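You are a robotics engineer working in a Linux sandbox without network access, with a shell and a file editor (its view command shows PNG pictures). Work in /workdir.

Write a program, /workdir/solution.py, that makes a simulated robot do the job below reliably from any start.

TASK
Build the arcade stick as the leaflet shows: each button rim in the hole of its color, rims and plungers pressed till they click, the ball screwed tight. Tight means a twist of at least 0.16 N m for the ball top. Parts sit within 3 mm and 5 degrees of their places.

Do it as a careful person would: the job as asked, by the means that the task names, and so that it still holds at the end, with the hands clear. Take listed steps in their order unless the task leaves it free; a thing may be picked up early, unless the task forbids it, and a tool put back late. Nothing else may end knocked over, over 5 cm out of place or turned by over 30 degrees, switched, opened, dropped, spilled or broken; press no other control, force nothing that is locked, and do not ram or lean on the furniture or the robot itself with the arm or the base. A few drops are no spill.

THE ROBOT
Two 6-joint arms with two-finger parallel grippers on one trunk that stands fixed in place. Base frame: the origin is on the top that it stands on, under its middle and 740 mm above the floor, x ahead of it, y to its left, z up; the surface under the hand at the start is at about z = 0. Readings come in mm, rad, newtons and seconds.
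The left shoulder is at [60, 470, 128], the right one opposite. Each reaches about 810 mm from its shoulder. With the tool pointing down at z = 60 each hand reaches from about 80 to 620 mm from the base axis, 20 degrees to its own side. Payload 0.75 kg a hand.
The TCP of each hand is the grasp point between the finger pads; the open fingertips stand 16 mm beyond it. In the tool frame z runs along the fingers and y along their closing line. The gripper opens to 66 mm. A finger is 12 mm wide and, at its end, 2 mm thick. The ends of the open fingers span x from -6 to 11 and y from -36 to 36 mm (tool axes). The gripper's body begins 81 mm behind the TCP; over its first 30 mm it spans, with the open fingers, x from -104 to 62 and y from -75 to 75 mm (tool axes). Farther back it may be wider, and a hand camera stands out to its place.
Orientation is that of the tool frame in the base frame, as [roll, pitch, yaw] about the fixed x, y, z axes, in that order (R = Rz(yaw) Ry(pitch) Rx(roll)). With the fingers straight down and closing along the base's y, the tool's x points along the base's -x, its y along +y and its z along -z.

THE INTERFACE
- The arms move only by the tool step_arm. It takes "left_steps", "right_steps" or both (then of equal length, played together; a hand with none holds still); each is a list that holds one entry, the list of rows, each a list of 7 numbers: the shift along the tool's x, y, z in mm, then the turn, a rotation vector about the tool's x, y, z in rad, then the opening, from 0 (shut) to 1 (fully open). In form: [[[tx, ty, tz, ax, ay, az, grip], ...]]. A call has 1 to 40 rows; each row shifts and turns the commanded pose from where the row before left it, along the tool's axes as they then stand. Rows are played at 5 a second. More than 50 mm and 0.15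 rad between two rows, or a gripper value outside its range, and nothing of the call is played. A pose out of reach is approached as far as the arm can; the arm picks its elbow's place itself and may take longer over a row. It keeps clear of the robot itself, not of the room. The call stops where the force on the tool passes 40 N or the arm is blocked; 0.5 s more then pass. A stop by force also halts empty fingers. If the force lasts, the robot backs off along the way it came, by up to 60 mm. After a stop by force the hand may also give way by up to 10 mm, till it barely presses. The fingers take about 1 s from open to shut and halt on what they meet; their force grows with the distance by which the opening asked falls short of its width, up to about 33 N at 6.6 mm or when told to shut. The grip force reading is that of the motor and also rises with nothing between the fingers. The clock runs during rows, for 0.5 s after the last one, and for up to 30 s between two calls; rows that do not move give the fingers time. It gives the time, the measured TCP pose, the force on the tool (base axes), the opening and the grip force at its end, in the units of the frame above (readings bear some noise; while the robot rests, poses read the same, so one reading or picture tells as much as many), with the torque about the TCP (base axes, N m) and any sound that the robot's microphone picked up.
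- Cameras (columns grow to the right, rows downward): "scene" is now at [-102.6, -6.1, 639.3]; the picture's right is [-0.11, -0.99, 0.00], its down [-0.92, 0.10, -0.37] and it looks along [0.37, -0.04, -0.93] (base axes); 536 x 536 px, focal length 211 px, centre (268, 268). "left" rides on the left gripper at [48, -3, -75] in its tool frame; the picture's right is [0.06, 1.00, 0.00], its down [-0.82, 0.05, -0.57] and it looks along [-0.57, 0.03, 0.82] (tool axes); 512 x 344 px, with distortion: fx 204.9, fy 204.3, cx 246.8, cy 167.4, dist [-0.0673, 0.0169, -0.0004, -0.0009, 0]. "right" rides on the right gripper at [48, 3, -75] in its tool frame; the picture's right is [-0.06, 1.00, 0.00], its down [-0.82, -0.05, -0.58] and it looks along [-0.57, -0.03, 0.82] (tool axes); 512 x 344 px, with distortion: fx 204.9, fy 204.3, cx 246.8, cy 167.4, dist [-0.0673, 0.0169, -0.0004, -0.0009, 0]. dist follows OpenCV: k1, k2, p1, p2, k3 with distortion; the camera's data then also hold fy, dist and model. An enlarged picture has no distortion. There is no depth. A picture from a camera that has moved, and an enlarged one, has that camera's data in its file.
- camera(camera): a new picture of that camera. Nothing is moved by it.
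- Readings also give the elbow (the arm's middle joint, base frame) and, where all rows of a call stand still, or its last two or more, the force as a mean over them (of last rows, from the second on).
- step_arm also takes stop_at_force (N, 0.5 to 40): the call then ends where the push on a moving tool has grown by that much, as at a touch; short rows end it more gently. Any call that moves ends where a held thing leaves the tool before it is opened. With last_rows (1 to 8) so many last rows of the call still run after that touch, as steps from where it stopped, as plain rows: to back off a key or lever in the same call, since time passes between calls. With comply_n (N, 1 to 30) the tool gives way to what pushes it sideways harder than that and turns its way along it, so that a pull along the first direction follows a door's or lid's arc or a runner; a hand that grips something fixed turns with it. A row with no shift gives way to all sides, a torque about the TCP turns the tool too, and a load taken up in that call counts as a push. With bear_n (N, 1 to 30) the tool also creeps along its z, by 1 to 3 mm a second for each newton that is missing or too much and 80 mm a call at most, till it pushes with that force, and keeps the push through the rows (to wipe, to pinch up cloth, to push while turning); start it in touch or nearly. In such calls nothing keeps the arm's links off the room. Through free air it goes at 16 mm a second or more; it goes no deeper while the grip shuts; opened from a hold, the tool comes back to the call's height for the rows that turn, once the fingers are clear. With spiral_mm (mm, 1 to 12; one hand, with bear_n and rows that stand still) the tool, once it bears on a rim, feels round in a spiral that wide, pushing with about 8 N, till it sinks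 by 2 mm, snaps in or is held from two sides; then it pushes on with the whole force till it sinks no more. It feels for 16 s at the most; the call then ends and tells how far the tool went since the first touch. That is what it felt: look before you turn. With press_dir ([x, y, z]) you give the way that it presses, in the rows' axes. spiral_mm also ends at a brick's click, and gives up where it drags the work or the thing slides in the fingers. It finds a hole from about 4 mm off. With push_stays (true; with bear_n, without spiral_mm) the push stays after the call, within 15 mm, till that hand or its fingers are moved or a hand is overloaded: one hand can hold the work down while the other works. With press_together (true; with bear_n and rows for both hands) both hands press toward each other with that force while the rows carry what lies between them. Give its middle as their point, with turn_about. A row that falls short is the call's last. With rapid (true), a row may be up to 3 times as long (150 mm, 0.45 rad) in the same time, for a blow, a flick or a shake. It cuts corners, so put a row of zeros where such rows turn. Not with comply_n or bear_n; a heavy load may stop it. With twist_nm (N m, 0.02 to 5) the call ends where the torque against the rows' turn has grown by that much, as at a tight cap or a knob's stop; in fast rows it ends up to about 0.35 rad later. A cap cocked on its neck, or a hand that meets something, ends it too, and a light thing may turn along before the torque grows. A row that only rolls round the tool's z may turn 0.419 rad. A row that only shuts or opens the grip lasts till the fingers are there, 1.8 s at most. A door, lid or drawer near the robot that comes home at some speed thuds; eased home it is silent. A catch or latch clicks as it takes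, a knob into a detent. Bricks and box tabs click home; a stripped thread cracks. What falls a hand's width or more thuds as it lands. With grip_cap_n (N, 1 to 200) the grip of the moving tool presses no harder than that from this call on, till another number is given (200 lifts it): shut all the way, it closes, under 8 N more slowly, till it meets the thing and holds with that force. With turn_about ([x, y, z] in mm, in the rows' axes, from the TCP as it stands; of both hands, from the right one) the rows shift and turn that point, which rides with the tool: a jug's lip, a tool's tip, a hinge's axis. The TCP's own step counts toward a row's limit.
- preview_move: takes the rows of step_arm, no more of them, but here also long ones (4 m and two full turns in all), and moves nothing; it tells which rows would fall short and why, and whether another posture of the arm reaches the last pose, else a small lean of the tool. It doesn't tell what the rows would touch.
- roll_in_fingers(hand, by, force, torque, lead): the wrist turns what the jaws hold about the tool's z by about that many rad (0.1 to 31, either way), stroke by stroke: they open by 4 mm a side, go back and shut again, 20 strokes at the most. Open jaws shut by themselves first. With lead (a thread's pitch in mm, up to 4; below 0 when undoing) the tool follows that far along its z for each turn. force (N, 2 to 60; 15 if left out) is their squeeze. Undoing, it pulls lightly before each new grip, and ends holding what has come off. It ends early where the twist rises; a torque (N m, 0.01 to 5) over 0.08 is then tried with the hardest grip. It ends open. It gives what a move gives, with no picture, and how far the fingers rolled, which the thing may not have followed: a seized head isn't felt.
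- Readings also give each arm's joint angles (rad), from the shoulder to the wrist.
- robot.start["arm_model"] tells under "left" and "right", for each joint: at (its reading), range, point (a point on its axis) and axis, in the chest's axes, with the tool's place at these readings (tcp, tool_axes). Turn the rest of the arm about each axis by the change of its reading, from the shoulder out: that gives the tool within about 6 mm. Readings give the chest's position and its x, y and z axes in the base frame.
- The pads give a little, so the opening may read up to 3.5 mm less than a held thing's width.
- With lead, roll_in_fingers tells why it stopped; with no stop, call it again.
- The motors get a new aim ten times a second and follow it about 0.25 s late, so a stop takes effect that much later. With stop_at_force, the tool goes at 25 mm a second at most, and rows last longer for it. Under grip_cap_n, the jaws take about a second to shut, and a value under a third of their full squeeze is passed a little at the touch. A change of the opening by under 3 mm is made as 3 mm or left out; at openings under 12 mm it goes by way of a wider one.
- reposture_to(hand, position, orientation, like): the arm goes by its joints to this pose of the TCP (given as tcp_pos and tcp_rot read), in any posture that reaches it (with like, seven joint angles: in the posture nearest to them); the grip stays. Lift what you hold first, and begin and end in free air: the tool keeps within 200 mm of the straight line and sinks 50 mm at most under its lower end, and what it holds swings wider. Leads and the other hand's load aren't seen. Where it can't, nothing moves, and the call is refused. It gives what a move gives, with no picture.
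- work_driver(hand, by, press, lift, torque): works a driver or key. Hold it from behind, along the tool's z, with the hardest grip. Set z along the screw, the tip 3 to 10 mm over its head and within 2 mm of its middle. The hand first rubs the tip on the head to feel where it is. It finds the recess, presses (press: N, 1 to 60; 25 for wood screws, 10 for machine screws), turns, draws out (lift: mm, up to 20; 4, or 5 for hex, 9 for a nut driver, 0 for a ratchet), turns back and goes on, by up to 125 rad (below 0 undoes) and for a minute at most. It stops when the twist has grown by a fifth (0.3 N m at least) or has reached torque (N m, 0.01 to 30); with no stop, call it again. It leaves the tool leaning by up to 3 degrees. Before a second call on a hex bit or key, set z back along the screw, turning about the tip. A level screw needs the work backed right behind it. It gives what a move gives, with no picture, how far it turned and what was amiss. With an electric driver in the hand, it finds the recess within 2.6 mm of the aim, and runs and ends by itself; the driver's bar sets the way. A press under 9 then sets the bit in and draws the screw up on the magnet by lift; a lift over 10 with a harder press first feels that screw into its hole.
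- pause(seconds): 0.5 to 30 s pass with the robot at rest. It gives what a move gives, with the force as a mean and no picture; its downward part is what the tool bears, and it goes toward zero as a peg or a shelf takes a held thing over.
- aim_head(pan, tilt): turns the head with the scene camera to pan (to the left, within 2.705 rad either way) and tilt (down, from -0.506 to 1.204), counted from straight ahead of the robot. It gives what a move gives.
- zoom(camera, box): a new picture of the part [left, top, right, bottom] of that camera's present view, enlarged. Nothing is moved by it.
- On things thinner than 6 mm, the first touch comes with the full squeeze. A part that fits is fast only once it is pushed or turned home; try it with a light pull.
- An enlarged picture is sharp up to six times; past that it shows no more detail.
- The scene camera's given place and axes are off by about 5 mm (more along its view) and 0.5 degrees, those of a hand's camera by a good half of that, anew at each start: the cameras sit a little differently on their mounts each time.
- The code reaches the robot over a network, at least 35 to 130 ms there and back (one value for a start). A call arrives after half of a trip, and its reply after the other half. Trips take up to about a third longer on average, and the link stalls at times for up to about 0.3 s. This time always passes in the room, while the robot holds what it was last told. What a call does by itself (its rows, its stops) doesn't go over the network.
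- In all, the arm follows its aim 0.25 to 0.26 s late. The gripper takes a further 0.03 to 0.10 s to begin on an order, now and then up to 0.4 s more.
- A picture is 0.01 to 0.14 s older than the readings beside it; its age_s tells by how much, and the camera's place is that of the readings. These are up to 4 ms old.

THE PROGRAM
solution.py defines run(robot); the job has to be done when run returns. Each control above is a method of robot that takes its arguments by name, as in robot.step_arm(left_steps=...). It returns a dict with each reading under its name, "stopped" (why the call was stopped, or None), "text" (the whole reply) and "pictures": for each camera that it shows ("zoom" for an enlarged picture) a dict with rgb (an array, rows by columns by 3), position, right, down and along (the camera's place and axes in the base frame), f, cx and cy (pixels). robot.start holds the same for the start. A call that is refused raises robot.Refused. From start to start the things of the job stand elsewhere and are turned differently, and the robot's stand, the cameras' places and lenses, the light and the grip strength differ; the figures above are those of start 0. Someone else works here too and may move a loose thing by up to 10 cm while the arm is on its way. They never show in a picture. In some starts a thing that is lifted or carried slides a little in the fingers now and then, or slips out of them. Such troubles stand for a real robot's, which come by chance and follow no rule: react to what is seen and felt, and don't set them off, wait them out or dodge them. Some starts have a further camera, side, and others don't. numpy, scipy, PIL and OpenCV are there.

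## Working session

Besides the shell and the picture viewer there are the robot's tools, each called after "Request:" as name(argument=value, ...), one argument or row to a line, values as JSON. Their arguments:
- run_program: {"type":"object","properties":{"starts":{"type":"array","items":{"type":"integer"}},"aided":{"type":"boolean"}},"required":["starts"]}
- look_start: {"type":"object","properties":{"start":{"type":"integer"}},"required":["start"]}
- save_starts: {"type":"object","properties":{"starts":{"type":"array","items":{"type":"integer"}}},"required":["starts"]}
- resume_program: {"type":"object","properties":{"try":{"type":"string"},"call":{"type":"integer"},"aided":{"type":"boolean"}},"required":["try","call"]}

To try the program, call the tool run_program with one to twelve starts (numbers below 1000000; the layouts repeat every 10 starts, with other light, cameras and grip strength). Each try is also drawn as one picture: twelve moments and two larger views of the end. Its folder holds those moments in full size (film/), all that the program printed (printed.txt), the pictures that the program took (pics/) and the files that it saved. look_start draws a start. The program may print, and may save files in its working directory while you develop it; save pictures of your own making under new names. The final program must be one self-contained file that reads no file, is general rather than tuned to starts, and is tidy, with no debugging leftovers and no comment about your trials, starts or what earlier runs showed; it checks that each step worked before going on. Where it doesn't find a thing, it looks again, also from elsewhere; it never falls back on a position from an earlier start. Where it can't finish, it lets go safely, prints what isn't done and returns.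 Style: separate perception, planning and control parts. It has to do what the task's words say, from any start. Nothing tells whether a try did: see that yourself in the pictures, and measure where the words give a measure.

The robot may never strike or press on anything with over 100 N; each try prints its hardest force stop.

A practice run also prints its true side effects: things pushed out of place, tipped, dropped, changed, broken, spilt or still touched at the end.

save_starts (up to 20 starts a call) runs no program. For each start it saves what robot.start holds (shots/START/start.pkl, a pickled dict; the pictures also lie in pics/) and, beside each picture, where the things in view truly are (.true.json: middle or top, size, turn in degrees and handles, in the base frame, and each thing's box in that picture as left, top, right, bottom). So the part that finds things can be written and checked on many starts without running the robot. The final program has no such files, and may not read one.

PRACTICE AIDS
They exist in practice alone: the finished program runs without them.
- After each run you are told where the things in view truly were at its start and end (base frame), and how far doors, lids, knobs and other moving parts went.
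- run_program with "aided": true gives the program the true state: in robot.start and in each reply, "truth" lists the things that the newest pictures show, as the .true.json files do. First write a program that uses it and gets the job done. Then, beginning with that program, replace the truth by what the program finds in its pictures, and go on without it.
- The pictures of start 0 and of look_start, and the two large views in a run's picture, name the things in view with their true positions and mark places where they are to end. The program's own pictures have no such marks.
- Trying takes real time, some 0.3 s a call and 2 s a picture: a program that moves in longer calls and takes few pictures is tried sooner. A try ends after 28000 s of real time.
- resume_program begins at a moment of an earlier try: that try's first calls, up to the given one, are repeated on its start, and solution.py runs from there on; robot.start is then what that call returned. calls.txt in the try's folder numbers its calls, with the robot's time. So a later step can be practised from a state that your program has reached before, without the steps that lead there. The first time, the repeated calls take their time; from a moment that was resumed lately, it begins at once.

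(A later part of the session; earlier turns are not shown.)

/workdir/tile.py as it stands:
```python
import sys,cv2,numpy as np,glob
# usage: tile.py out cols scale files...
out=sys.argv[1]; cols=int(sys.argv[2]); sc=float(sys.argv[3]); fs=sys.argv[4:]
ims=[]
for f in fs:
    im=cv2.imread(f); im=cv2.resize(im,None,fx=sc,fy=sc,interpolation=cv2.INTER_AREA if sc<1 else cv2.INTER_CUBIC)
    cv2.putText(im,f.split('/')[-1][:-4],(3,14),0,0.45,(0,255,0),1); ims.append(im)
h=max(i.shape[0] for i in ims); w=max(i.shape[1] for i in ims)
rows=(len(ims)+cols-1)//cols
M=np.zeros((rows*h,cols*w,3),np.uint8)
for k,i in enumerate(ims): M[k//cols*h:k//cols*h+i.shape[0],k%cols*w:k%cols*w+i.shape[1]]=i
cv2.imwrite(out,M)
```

View /workdir/a.png

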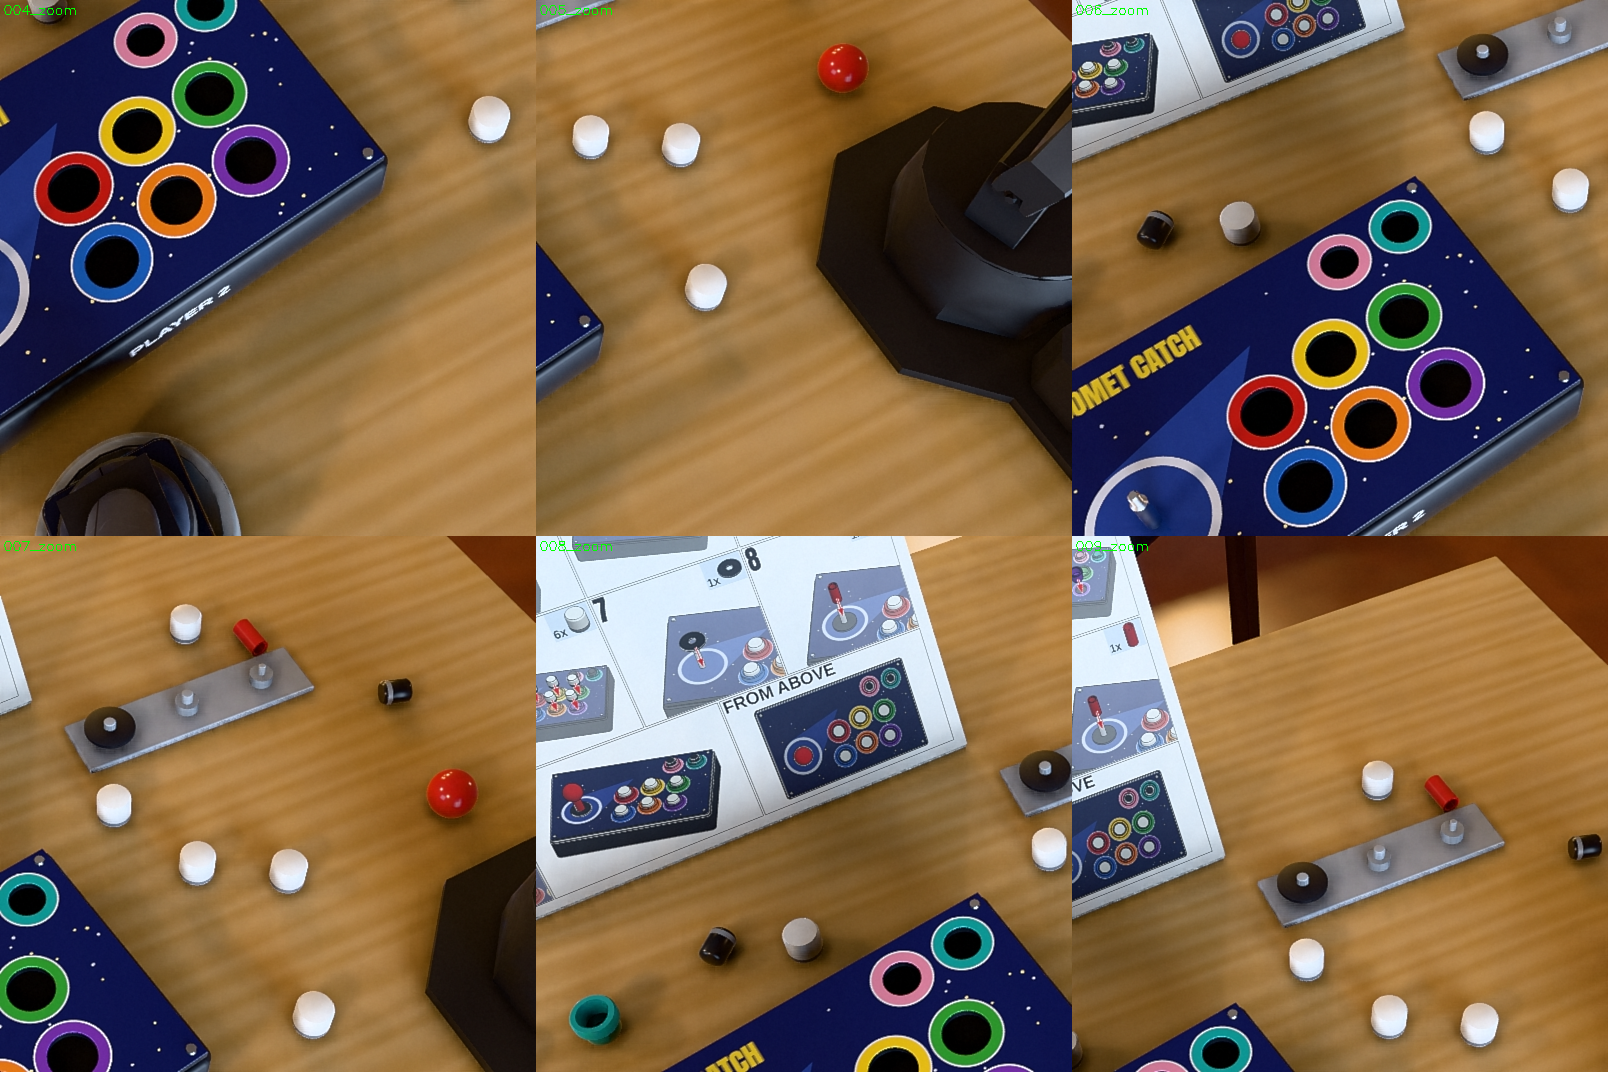

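View /workdir/b.png

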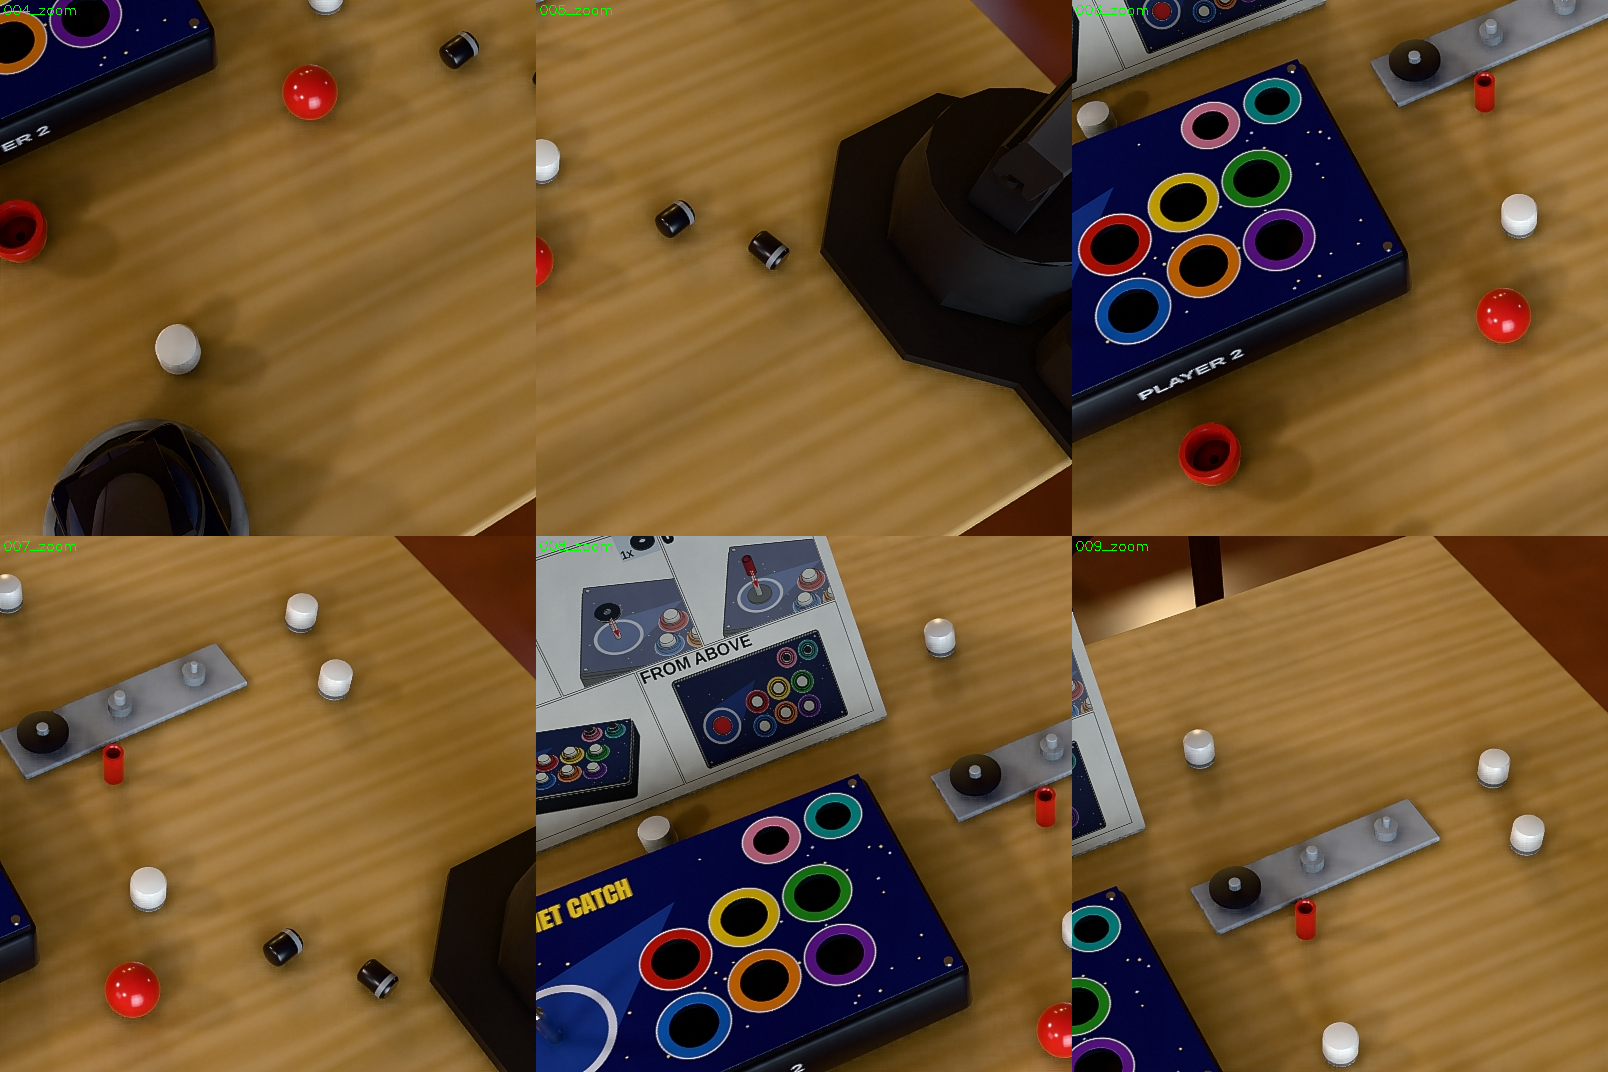

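```bash
cd /workdir; cat > dev.py <<'E'
import numpy as np, cv2, os, sys, time, pickle
from scipy.spatial.transform import Rotation as Rot
np.set_printoptions(suppress=True,precision=2,linewidth=170)
class Log:
    def __init__(s,robot):
        s.r=robot; s.n=0; s.start=robot.start; s.last=dict(robot.start); s.f=open('log.pkl','wb'); s.Refused=robot.Refused
        s.dump('start',{},robot.start)
    def dump(s,name,kw,r):
        d={k:v for k,v in r.items() if k!='pictures'}
        d['pictures']={c:{k:v for k,v in p.items() if k!='rgb'} for c,p in r.get('pictures',{}).items()}
        pickle.dump(dict(n=s.n,name=name,kw=kw,r=d,state={k:v for k,v in s.last.items() if k not in('pictures','arm_model','text','truth')},wall=time.time()),s.f); s.f.flush()
    def __getattr__(s,name):
        fn=getattr(s.r,name)
        def g(**kw):
            r=fn(**kw); s.n+=1
            s.last.update({k:v for k,v in r.items() if k!='pictures'})
            s.dump(name,kw,r); return r
        return g
def load(d):
    out=[]
    with open(d+'/log.pkl','rb') as f:
        while True:
            try: out.append(pickle.load(f))
            except EOFError: return out
def down(yaw=0,lean=0,roll=0):
    # yaw: azimuth of camera look direction; lean>0: fingers point along the look direction
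    return Rot.from_euler('z',yaw).as_matrix()@Rot.from_euler('y',-lean).as_matrix()@Rot.from_euler('x',roll).as_matrix()@np.diag([-1.,1,-1])
class Arm:
    def __init__(s,r,side):
        s.r=r; s.side=side; s.p,s.R=s.read(); s.g=s.r.last[side+'_gripper_width']/66
        s.g=min(1,s.g)
    def read(s):
        l=s.r.last
        return np.array(l[s.side+'_tcp_pos'],float),Rot.from_euler('xyz',l[s.side+'_tcp_rot']).as_matrix()
    def rows(s,p,R,step=30,turn=0.12,n=None):
        p=np.array(p,float); w=Rot.from_matrix(s.R.T@R).as_rotvec()
        if n is None: n=int(max(1,np.ceil(np.linalg.norm(p-s.p)/step),np.ceil(np.linalg.norm(w)/turn)))
        rows=[]; Rc=s.R
        for i in range(n):
            rows.append([*map(float,Rc.T@(p-s.p)/n),*map(float,w/n),float(s.g)]); Rc=Rc@Rot.from_rotvec(w/n).as_matrix()
        s.p=p; s.R=R; return rows
    def go(s,p,R=None,step=30,turn=0.12,still=0,n=None,**kw):
        rows=s.rows(p,s.R if R is None else R,step,turn,n)+[[0,0,0,0,0,0,float(s.g)]]*still
        r=s.r.step_arm(**{s.side+'_steps':[rows]},**kw)
        q,Q=s.read()
        print(s.r.n,s.side,'cmd',s.p,'err',q-s.p,np.degrees(Rot.from_matrix(Q@s.R.T).as_rotvec()),'F',r[s.side+'_ft_force'],'w',r[s.side+'_gripper_width'],r['stopped'] or '',extra(r))
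        return r
    def grip(s,g,n=1,**kw):
        s.g=g
        return s.go(s.p,n=n,**kw)
def extra(r):
    return ' | '.join(l for l in r['text'].split('\n') if not l.startswith(('time','left_','right_','chest','head pan','left joints allow','right joints allow','truth')))[:600]
def proj(p,P):
    d=np.array(P,float)-p['position']
    return np.array([p['cx']+p['f']*d@p['right']/(d@p['along']),p['cy']+p['f']*d@p['down']/(d@p['along'])])
E
cat > solution.py <<'E'
import sys; sys.path.insert(0,'/workdir')
from dev import *
def run(robot):
    t0=time.time()
    r=Log(robot); L=Arm(r,'left'); R=Arm(r,'right')
    for i in range(3): L.go(L.p)
    L.go([250,150,200],down(np.pi/2*-1))
    r.aim_head(pan=0.35,tilt=0.8)
    p=r.camera(camera='scene')['pictures']['scene']
    c=proj(p,[250,150,290]); r.zoom(camera='scene',box=[int(c[0]-70),int(c[1]-70),int(c[0]+70),int(c[1]+70)])
    L.grip(0)
    r.zoom(camera='scene',box=[int(c[0]-70),int(c[1]-70),int(c[0]+70),int(c[1]+70)])
    c=proj(p,[250,150,215]); r.zoom(camera='scene',box=[int(c[0]-30),int(c[1]-30),int(c[0]+30),int(c[1]+30)])
    L.go([250,150,200],down(0))
    r.zoom(camera='scene',box=[int(c[0]-30),int(c[1]-30),int(c[0]+30),int(c[1]+30)])
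    r.camera(camera='left')
    z=r.zoom(camera='left',box=[170,50,330,160]); print(z['text'],{k:v if k!='rgb' else v.shape for k,v in z['pictures']['zoom'].items()})
    L.grip(0.5)
    r.zoom(camera='left',box=[170,50,330,160])
    r.zoom(camera='scene',box=[int(c[0]-30),int(c[1]-30),int(c[0]+30),int(c[1]+30)])
    L.go([300,400,250],down(0))
    print('wall',time.time()-t0,r.last['time'])
    for P,yaw,lean in (([230,-110,150],1.1,0),([230,-110,100],1.1,0),([230,-110,100],0.3,0),([230,-110,100],-0.5,0),([230,-110,100],1.9,0),([230,-110,120],1.1,0.3),([230,-110,120],1.1,-0.3),([200,-20,100],1.3,0),([260,-170,100],1.0,0),([230,-110,100],1.1,0)):
        R.go(P,down(yaw,lean),still=2)
        r.camera(camera='right')
    print('wall',time.time()-t0,r.last['time'])
    for d in ([1,0,0],[1,0,0],[1,0,0],[1,0,0],[-1,0,0],[-1,0,0],[-1,0,0],[-1,0,0],[-2,0,0],[0,2,0],[0,2,0],[0,2,0],[0,-2,0],[0,-2,0],[0,-2,0],[0,0,2],[0,0,2],[0,0,2],[0,0,-2],[0,0,-2],[0,0,-2]):
        R.go(R.p+d,still=2)
        r.camera(camera='right')
    print('wall',time.time()-t0,r.last['time'])
E
```

```text
(no output)
```

Request:
run_program(
  starts=[0],
)

```text
start 0: the program ran to its end; ended at 66 s after 80 calls; force stops 0; side effects: none; picture: runs/005_start0/film.png
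truly, at the start (base frame, mm): arcade stick case middle [208.0, -60.0, 47.0], turned -89.0 degrees; dust cover middle [370.0, -267.0, 15.0], turned -86.0 degrees; shaft sleeve middle [303.0, -456.0, 14.0], turned -64.0 degrees; red button rim middle [253.0, 264.0, 12.0], turned -81.0 degrees; yellow button rim middle [11.0, 285.0, 12.0], turned 122.0 degrees; green button rim middle [316.0, 261.0, 12.0], turned -148.0 degrees; blue button rim middle [327.0, 137.0, 12.0], turned -165.0 degrees; orange button rim middle [491.0, 220.0, 12.0], turned 63.0 degrees; purple button rim middle [70.0, 165.0, 12.0], turned -130.0 degrees; pink button rim middle [414.0, -49.0, 12.0], turned 152.0 degrees; teal button rim middle [401.0, 266.0, 12.0], turned 40.0 degrees; white plunger middle [55.0, -240.0, 11.0], turned -169.0 degrees; white plunger middle [402.0, -175.0, 11.0], turned -86.0 degrees; white plunger middle [6.0, -124.0, 11.0], turned -115.0 degrees; white plunger middle [257.0, -325.0, 11.0], turned 109.0 degrees; white plunger middle [433.0, -456.0, 11.0], turned 101.0 degrees
truly, at the end (base frame, mm): arcade stick case middle [208.0, -60.0, 47.0], turned -89.0 degrees; dust cover middle [370.0, -267.0, 15.0], turned -86.0 degrees; shaft sleeve middle [303.0, -456.0, 14.0], turned -64.0 degrees; red button rim middle [253.0, 264.0, 12.0], turned -81.0 degrees; yellow button rim middle [11.0, 285.0, 12.0], turned 122.0 degrees; green button rim middle [316.0, 261.0, 12.0], turned -148.0 degrees; blue button rim middle [327.0, 137.0, 12.0], turned -165.0 degrees; orange button rim middle [491.0, 220.0, 12.0], turned 63.0 degrees; purple button rim middle [70.0, 165.0, 12.0], turned -130.0 degrees; teal button rim middle [401.0, 266.0, 12.0], turned 40.0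 degrees; white plunger middle [55.0, -240.0, 11.0], turned -169.0 degrees; white plunger middle [402.0, -175.0, 11.0], turned -86.0 degrees; white plunger middle [6.0, -124.0, 11.0], turned -115.0 degrees; white plunger middle [257.0, -325.0, 11.0], turned 109.0 degrees; white plunger middle [92.0, -344.0, 11.0], turned 153.0 degrees; small black plunger middle [168.0, -342.0, 9.0], turned -140.0 degrees
-20. 100.] err [ 1.1 -3.3 -0.4] [-0.66 -0.45 -0.19] F [-4.3, -13.8, -0.2] w 66.0  
35 right cmd [ 260. -170.  100.] err [ 1.   0.3 -6.3] [-1.21 -0.08  0.38] F [7.2, 10.5, 0.4] w 66.0  
37 right cmd [ 230. -110.  100.] err [ 1.9 -2.4  0.4] [ 0.08 -0.72 -0.14] F [-5.1, -11.4, -2.0] w 66.0  
wall 31.837610721588135 40.3
39 right cmd [ 231. -110.  100.] err [ 0.9 -2.2  0.6] [ 0.08 -0.72 -0.14] F [-4.9, -11.6, -3.0] w 66.0  
41 right cmd [ 232. -110.  100.] err [ 0.3 -1.3  1.8] [ 0.08 -0.72 -0.14] F [-5.6, -9.2, -2.0] w 66.0  
43 right cmd [ 233. -110.  100.] err [ 0.5 -1.4  1.4] [-0.02 -0.67 -0.14] F [-5.4, -9.2, -1.0] w 66.0  
45 right cmd [ 234. -110.  100.] err [-0.4 -1.2  1.5] [ 0.08 -0.72 -0.14] F [-5.1, -9.4, -1.1] w 66.0  
47 right cmd [ 233. -110.  100.] err [ 0.8 -1.1  1.6] [ 0.08 -0.72 -0.14] F [-4.4, -7.6, -0.5] w 66.0  
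49 right cmd [ 232. -110.  100.] err [ 1.8 -1.   1.6] [ 0.08 -0.72 -0.14] F [-1.8, -3.2, 1.3] w 66.0  
51 right cmd [ 231. -110.  100.] err [ 2.6 -1.   1.5] [ 0.08 -0.72 -0.14] F [-0.9, -1.3, 1.3] w 66.0  
53 right cmd [ 230. -110.  100.] err [ 2.7 -0.8  1.4] [-0.02 -0.67 -0.14] F [-0.3, -1.2, 1.3] w 66.0  
55 right cmd [ 228. -110.  100.] err [2.4 0.2 1. ] [-0.02 -0.67 -0.14] F [1.0, 2.1, 2.2] w 66.0  
57 right cmd [ 228. -108.  100.] err [ 1.9 -1.6  1. ] [-0.02 -0.67 -0.14] F [-2.6, -7.0, -1.2] w 66.0  
59 right cmd [ 228. -106.  100.] err [ 1.3 -1.8  1.5] [ 0.08 -0.72 -0.14] F [-4.5, -11.4, -1.8] w 66.0  
61 right cmd [ 228. -104.  100.] err [ 1.8 -1.9  1.7] [ 0.08 -0.72 -0.14] F [-3.9, -11.9, -2.9] w 66.0  
63 right cmd [ 228. -106.  100.] err [1.8 0.2 1.8] [ 0.08 -0.72 -0.14] F [-0.6, -1.3, 0.5] w 66.0  
65 right cmd [ 228. -108.  100.] err [0.7 0.3 0.1] [-0.17 -0.59 -0.14] F [1.6, 6.4, 3.9] w 66.0  
67 right cmd [ 228. -110.  100.] err [ 0.6  1.1 -1.5] [-0.43 -0.46 -0.14] F [3.0, 6.3, 3.2] w 66.0  
69 right cmd [ 228. -110.  102.] err [ 0.8  0.8 -3.6] [-0.43 -0.46 -0.14] F [1.1, 4.4, -0.7] w 66.0  
71 right cmd [ 228. -110.  104.] err [ 0.7  0.  -5.5] [-0.63 -0.36 -0.14] F [-0.8, 0.9, -2.7] w 66.0  
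73 right cmd [ 228. -110.  106.] err [ 0.5 -1.1 -7.4] [-0.86 -0.18 -0.13] F [-0.2, 1.0, -4.7] w 66.0  
75 right cmd [ 228. -110.  104.] err [ 0.6 -1.1 -5.2] [-0.86 -0.18 -0.13] F [0.9, 2.5, -1.2] w 66.0  
77 right cmd [ 228. -110.  102.] err [ 0.8 -0.6 -3.2] [-0.74 -0.31 -0.14] F [3.4, 5.6, 2.1] w 66.0  
79 right cmd [ 228. -110.  100.] err [ 1.2  0.4 -1.2] [-0.43 -0.46 -0.14] F [1.9, 4.8, 2.7] w 66.0  
wall 55.93372917175293 65.5
```

```bash
cd /workdir; d=$(ls -d runs/* | tail -1); cat $d/printed.txt; python3 tile.py a.png 3 1 $d/pics/*zoom.png
```

```text
1 left cmd [351.7  47.7 229.3] err [0. 0. 0.] [0. 0. 0.] F [-3.0, 4.7, -3.2] w 66.0  
2 left cmd [351.7  47.7 229.3] err [0.  0.  0.1] [0. 0. 0.] F [-4.3, 4.2, -3.1] w 66.0  
3 left cmd [351.7  47.7 229.3] err [0.  0.  0.1] [0. 0. 0.] F [-3.1, 4.0, -2.6] w 66.0  
4 left cmd [250. 150. 200.] err [ 1.5 -1.  -4.6] [0.4  0.21 0.41] F [7.7, -11.9, 3.7] w 66.0  
8 left cmd [250. 150. 200.] err [ 0.7 -0.2 -5.3] [0.52 0.21 0.18] F [5.8, -8.8, 0.0] w 0.0  
11 left cmd [250. 150. 200.] err [-0.3 -0.3 -5.1] [ 0.38  0.29 -0.32] F [5.7, -8.3, 0.7] w 0.0  
3.03 times; it has an f, cx and cy of its own {'position': array([202.8, 146.1, 270. ]), 'right': array([-0.06,  1.  ,  0.01]), 'down': array([0.82, 0.05, 0.57]), 'along': array([ 0.57,  0.04, -0.82]), 'f': 620.7, 'cx': 245.2, 'cy': 368.0, 'age_s': 0.045, 'rgb': (346, 512, 3)}
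15 left cmd [250. 150. 200.] err [-0.4 -0.2 -4.9] [0.38 0.23 0.09] F [4.7, -7.9, 1.0] w 32.9  
18 left cmd [300. 400. 250.] err [ 1.6 -0.7 -5.9] [-0.61  0.52 -0.03] F [4.5, -1.9, -2.9] w 32.9  
wall 13.269213199615479 16.0
19 right cmd [ 230. -110.  150.] err [ 0.5 -4.5 -0.2] [-0.48 -0.43 -0.54] F [-4.6, -10.9, -0.7] w 66.0  
21 right cmd [ 230. -110.  100.] err [ 1.5 -1.1  5. ] [ 0.23 -0.8  -0.31] F [0.5, 0.4, 4.8] w 66.0  
23 right cmd [ 230. -110.  100.] err [ 1.3 -1.4  1.8] [-0.14 -0.64  0.2 ] F [-3.6, -7.4, -0.2] w 66.0  
25 right cmd [ 230. -110.  100.] err [ 1.3 -1.2  1.5] [-0.22 -0.6   0.25] F [-2.6, -6.9, 0.1] w 66.0  
27 right cmd [ 230. -110.  100.] err [ 0.9 -0.9  1.3] [-0.11 -0.56 -0.25] F [-1.0, -2.6, 0.8] w 66.0  
29 right cmd [ 230. -110.  120.] err [ 2.   0.  -6.8] [-1.49  0.1   0.03] F [6.0, 11.5, 0.1] w 66.0  
31 right cmd [ 230. -110.  120.] err [-0.2 -1.   1. ] [-0.03 -0.94  0.12] F [-6.6, -13.6, -2.5] w 66.0  
33 right cmd [200. -20. 100.] err [ 1.1 -3.3 -0.4] [-0.66 -0.45 -0.19] F [-4.3, -13.8, -0.2] w 66.0  
35 right cmd [ 260. -170.  100.] err [ 1.   0.3 -6.3] [-1.21 -0.08  0.38] F [7.2, 10.5, 0.4] w 66.0  
37 right cmd [ 230. -110.  100.] err [ 1.9 -2.4  0.4] [ 0.08 -0.72 -0.14] F [-5.1, -11.4, -2.0] w 66.0  
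wall 31.837610721588135 40.3
39 right cmd [ 231. -110.  100.] err [ 0.9 -2.2  0.6] [ 0.08 -0.72 -0.14] F [-4.9, -11.6, -3.0] w 66.0  
41 right cmd [ 232. -110.  100.] err [ 0.3 -1.3  1.8] [ 0.08 -0.72 -0.14] F [-5.6, -9.2, -2.0] w 66.0  
43 right cmd [ 233. -110.  100.] err [ 0.5 -1.4  1.4] [-0.02 -0.67 -0.14] F [-5.4, -9.2, -1.0] w 66.0  
45 right cmd [ 234. -110.  100.] err [-0.4 -1.2  1.5] [ 0.08 -0.72 -0.14] F [-5.1, -9.4, -1.1] w 66.0  
47 right cmd [ 233. -110.  100.] err [ 0.8 -1.1  1.6] [ 0.08 -0.72 -0.14] F [-4.4, -7.6, -0.5] w 66.0  
49 right cmd [ 232. -110.  100.] err [ 1.8 -1.   1.6] [ 0.08 -0.72 -0.14] F [-1.8, -3.2, 1.3] w 66.0  
51 right cmd [ 231. -110.  100.] err [ 2.6 -1.   1.5] [ 0.08 -0.72 -0.14] F [-0.9, -1.3, 1.3] w 66.0  
53 right cmd [ 230. -110.  100.] err [ 2.7 -0.8  1.4] [-0.02 -0.67 -0.14] F [-0.3, -1.2, 1.3] w 66.0  
55 right cmd [ 228. -110.  100.] err [2.4 0.2 1. ] [-0.02 -0.67 -0.14] F [1.0, 2.1, 2.2] w 66.0  
57 right cmd [ 228. -108.  100.] err [ 1.9 -1.6  1. ] [-0.02 -0.67 -0.14] F [-2.6, -7.0, -1.2] w 66.0  
59 right cmd [ 228. -106.  100.] err [ 1.3 -1.8  1.5] [ 0.08 -0.72 -0.14] F [-4.5, -11.4, -1.8] w 66.0  
61 right cmd [ 228. -104.  100.] err [ 1.8 -1.9  1.7] [ 0.08 -0.72 -0.14] F [-3.9, -11.9, -2.9] w 66.0  
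63 right cmd [ 228. -106.  100.] err [1.8 0.2 1.8] [ 0.08 -0.72 -0.14] F [-0.6, -1.3, 0.5] w 66.0  
65 right cmd [ 228. -108.  100.] err [0.7 0.3 0.1] [-0.17 -0.59 -0.14] F [1.6, 6.4, 3.9] w 66.0  
67 right cmd [ 228. -110.  100.] err [ 0.6  1.1 -1.5] [-0.43 -0.46 -0.14] F [3.0, 6.3, 3.2] w 66.0  
69 right cmd [ 228. -110.  102.] err [ 0.8  0.8 -3.6] [-0.43 -0.46 -0.14] F [1.1, 4.4, -0.7] w 66.0  
71 right cmd [ 228. -110.  104.] err [ 0.7  0.  -5.5] [-0.63 -0.36 -0.14] F [-0.8, 0.9, -2.7] w 66.0  
73 right cmd [ 228. -110.  106.] err [ 0.5 -1.1 -7.4] [-0.86 -0.18 -0.13] F [-0.2, 1.0, -4.7] w 66.0  
75 right cmd [ 228. -110.  104.] err [ 0.6 -1.1 -5.2] [-0.86 -0.18 -0.13] F [0.9, 2.5, -1.2] w 66.0  
77 right cmd [ 228. -110.  102.] err [ 0.8 -0.6 -3.2] [-0.74 -0.31 -0.14] F [3.4, 5.6, 2.1] w 66.0  
79 right cmd [ 228. -110.  100.] err [ 1.2  0.4 -1.2] [-0.43 -0.46 -0.14] F [1.9, 4.8, 2.7] w 66.0  
wall 55.93372917175293 65.5
```

View /workdir/a.png

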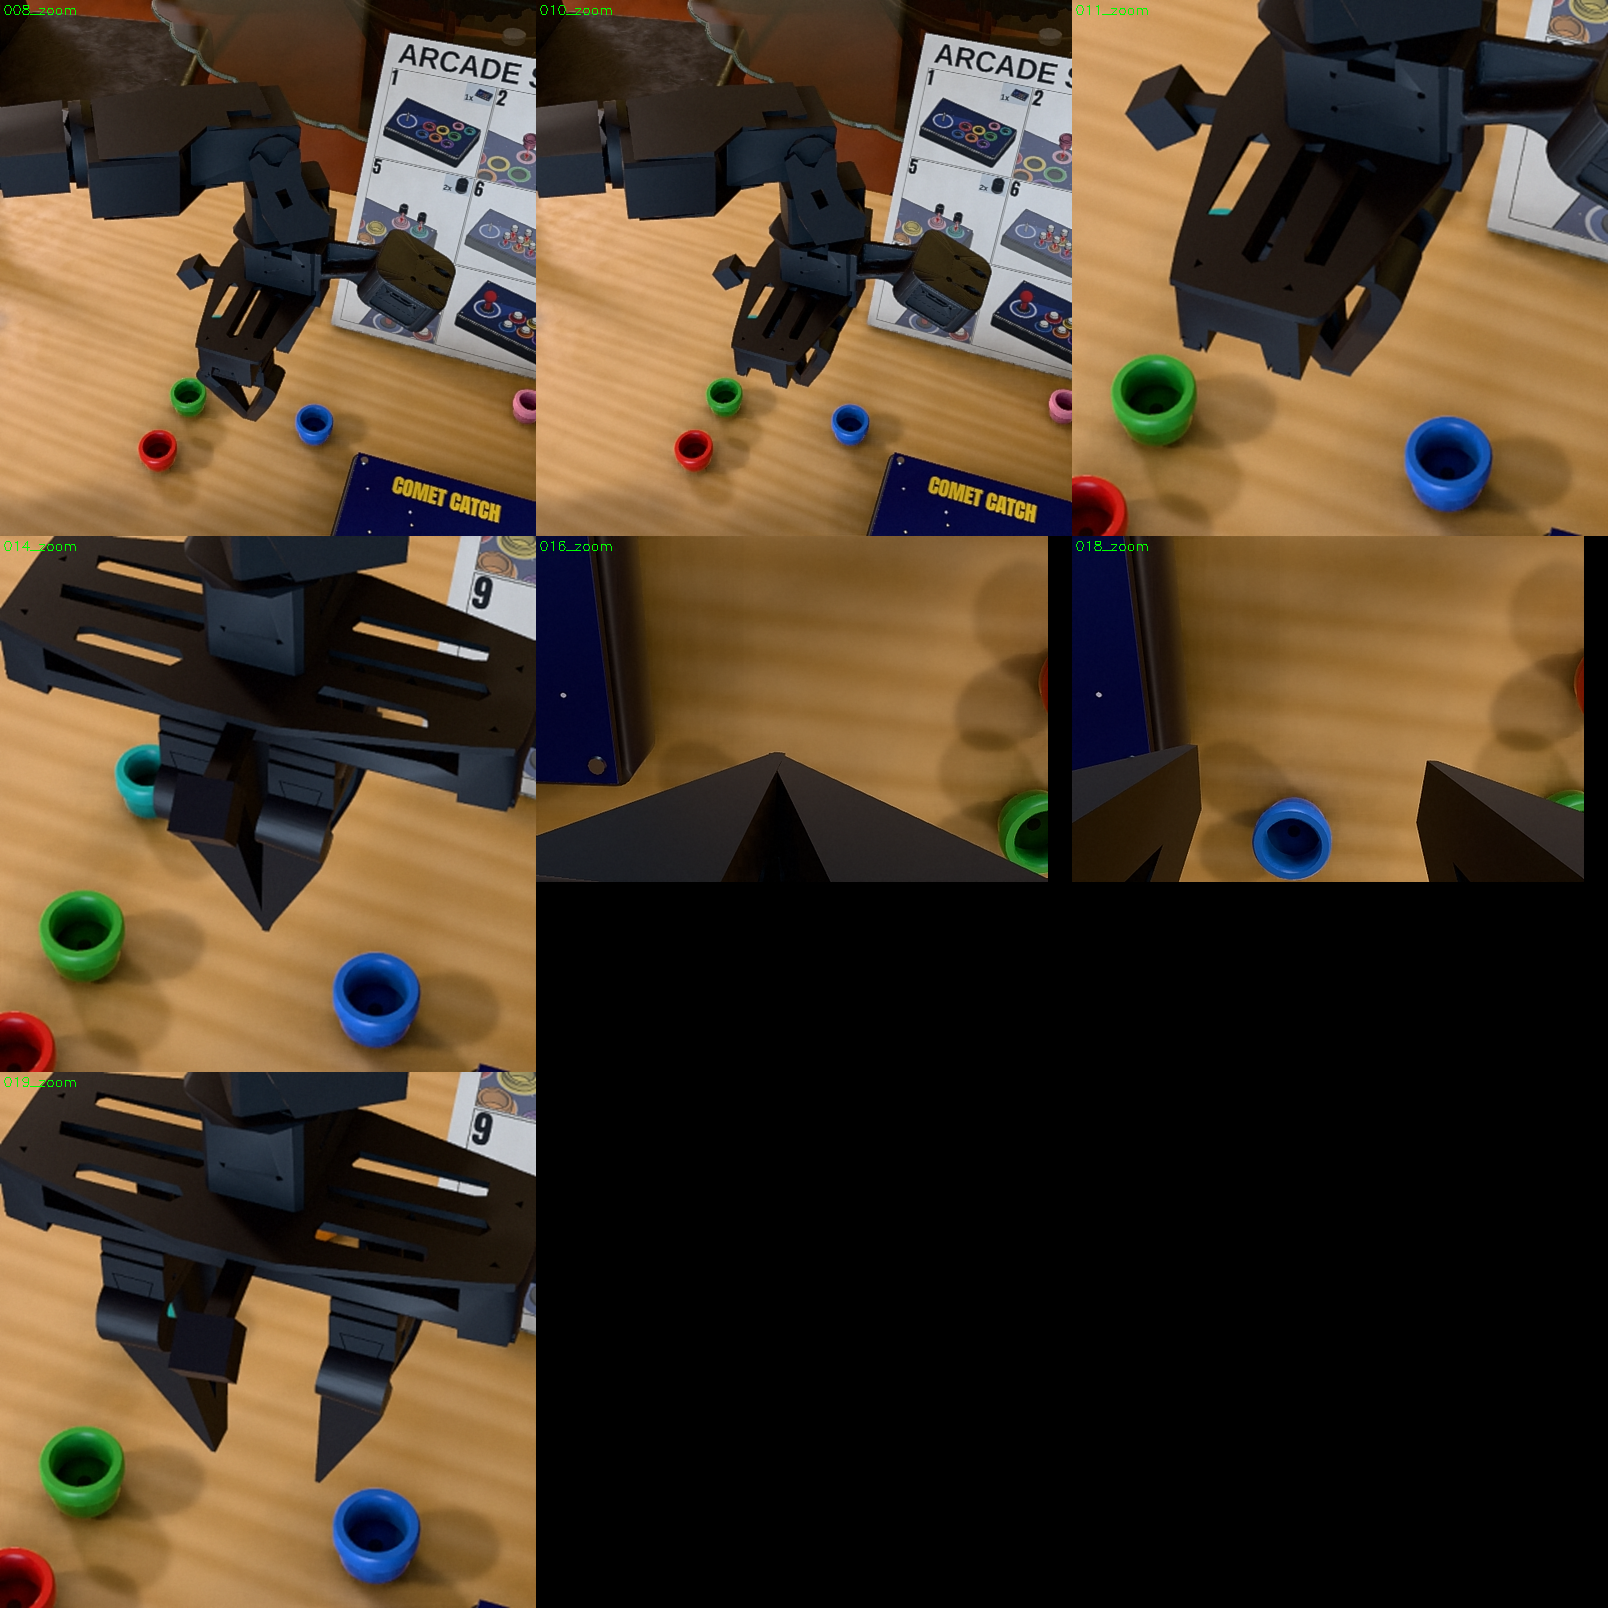

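```bash
cd /workdir; d=runs/005_start0; ls $d/pics/*right.png | head -12; python3 tile.py a.png 3 1 $(ls $d/pics/*right.png | sed -n 2,10p)
```

```text
runs/005_start0/pics/000_right.png
runs/005_start0/pics/023_right.png
runs/005_start0/pics/025_right.png
runs/005_start0/pics/027_right.png
runs/005_start0/pics/030_right.png
runs/005_start0/pics/032_right.png
runs/005_start0/pics/035_right.png
runs/005_start0/pics/037_right.png
runs/005_start0/pics/040_right.png
runs/005_start0/pics/042_right.png
runs/005_start0/pics/044_right.png
runs/005_start0/pics/046_right.png
```

View /workdir/a.png

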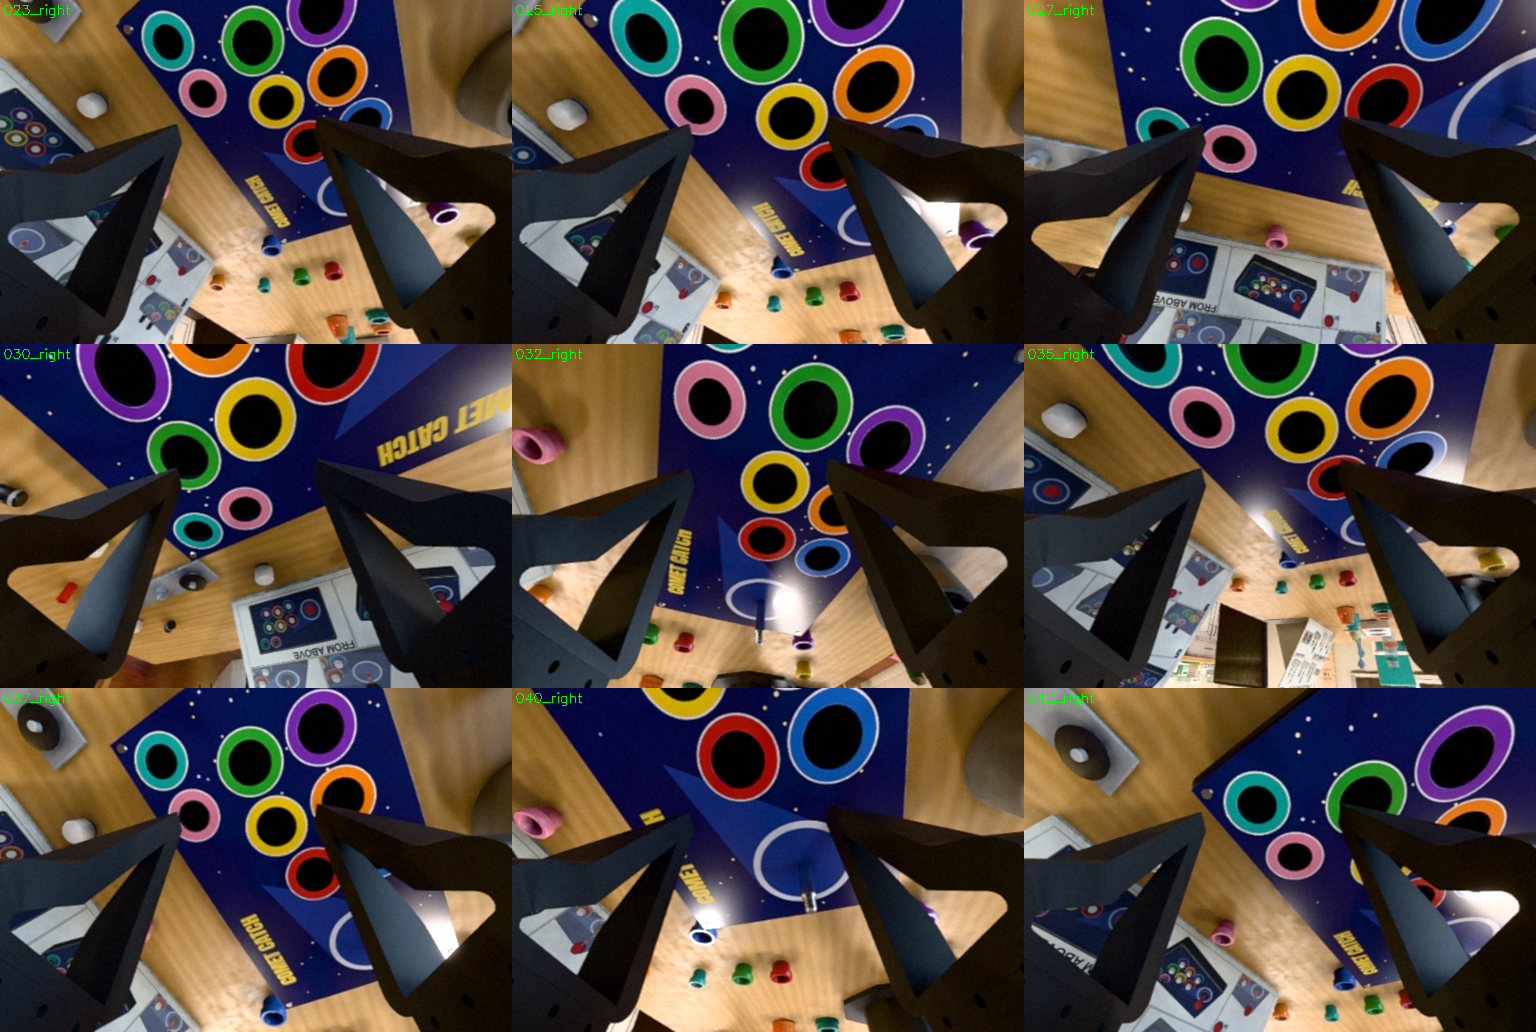

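```bash
cd /workdir; cat > offl.py <<'E'
import numpy as np, cv2, json, glob, pickle
from scipy.spatial.transform import Rotation as Rot
np.set_printoptions(suppress=True,precision=2,linewidth=170)
def loadpic(f):
    p=json.load(open(f[:-4]+'.json')); p={k:(np.array(v,float) if isinstance(v,list) else v) for k,v in p.items()}
    p['rgb']=cv2.imread(f)[:,:,::-1].copy(); return p
def project(p,P,R=None,t=None):
    R=np.stack([p['right'],p['down'],p['along']],1) if R is None else R; t=p['position'] if t is None else t
    c=(np.asarray(P,float)-t)@R; x=c[...,0]/c[...,2]; y=c[...,1]/c[...,2]
    if 'dist' in p:
        k1,k2,p1,p2,_=p['dist']; r2=x*x+y*y; s=1+k1*r2+k2*r2*r2
        x,y=x*s+2*p1*x*y+p2*(r2+2*x*x),y*s+p1*(r2+2*y*y)+2*p2*x*y
    return np.stack([p['cx']+p['f']*x,p['cy']+p.get('fy',p['f'])*y],-1)
def rect(p,c,yaw,z,ext=(160,100),res=4):
    u,v=np.meshgrid(np.arange(-ext[0]*res,ext[0]*res)/res,-np.arange(-ext[1]*res,ext[1]*res)/res)
    cs,sn=np.cos(yaw),np.sin(yaw)
    P=np.stack([c[0]+cs*u-sn*v,c[1]+sn*u+cs*v,z+0*u],-1)
    m=project(p,P).astype(np.float32)
    return cv2.remap(p['rgb'],m[...,0],m[...,1],cv2.INTER_CUBIC)
E
python3 - <<'E'
from offl import *
p=loadpic('runs/004_start3/pics/006_zoom.png')
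a=rect(p,(183,-55),np.radians(-83),50)
p=loadpic('runs/005_start0/pics/023_right.png')
b=rect(p,(208,-60),np.radians(-89),50)
im=np.vstack([a,b])[:,:,::-1].copy()
for x in range(-150,151,50): cv2.line(im,(640+x*4,0),(640+x*4,1600),(0,255,0),1)
for y in range(-50,51,50):
    for o in (400,1200): cv2.line(im,(0,o-y*4),(1280,o-y*4),(0,255,0),1)
cv2.imwrite('a.png',cv2.resize(im,None,fx=.75,fy=.75,interpolation=cv2.INTER_AREA))
E
```

```text
(no output)
```

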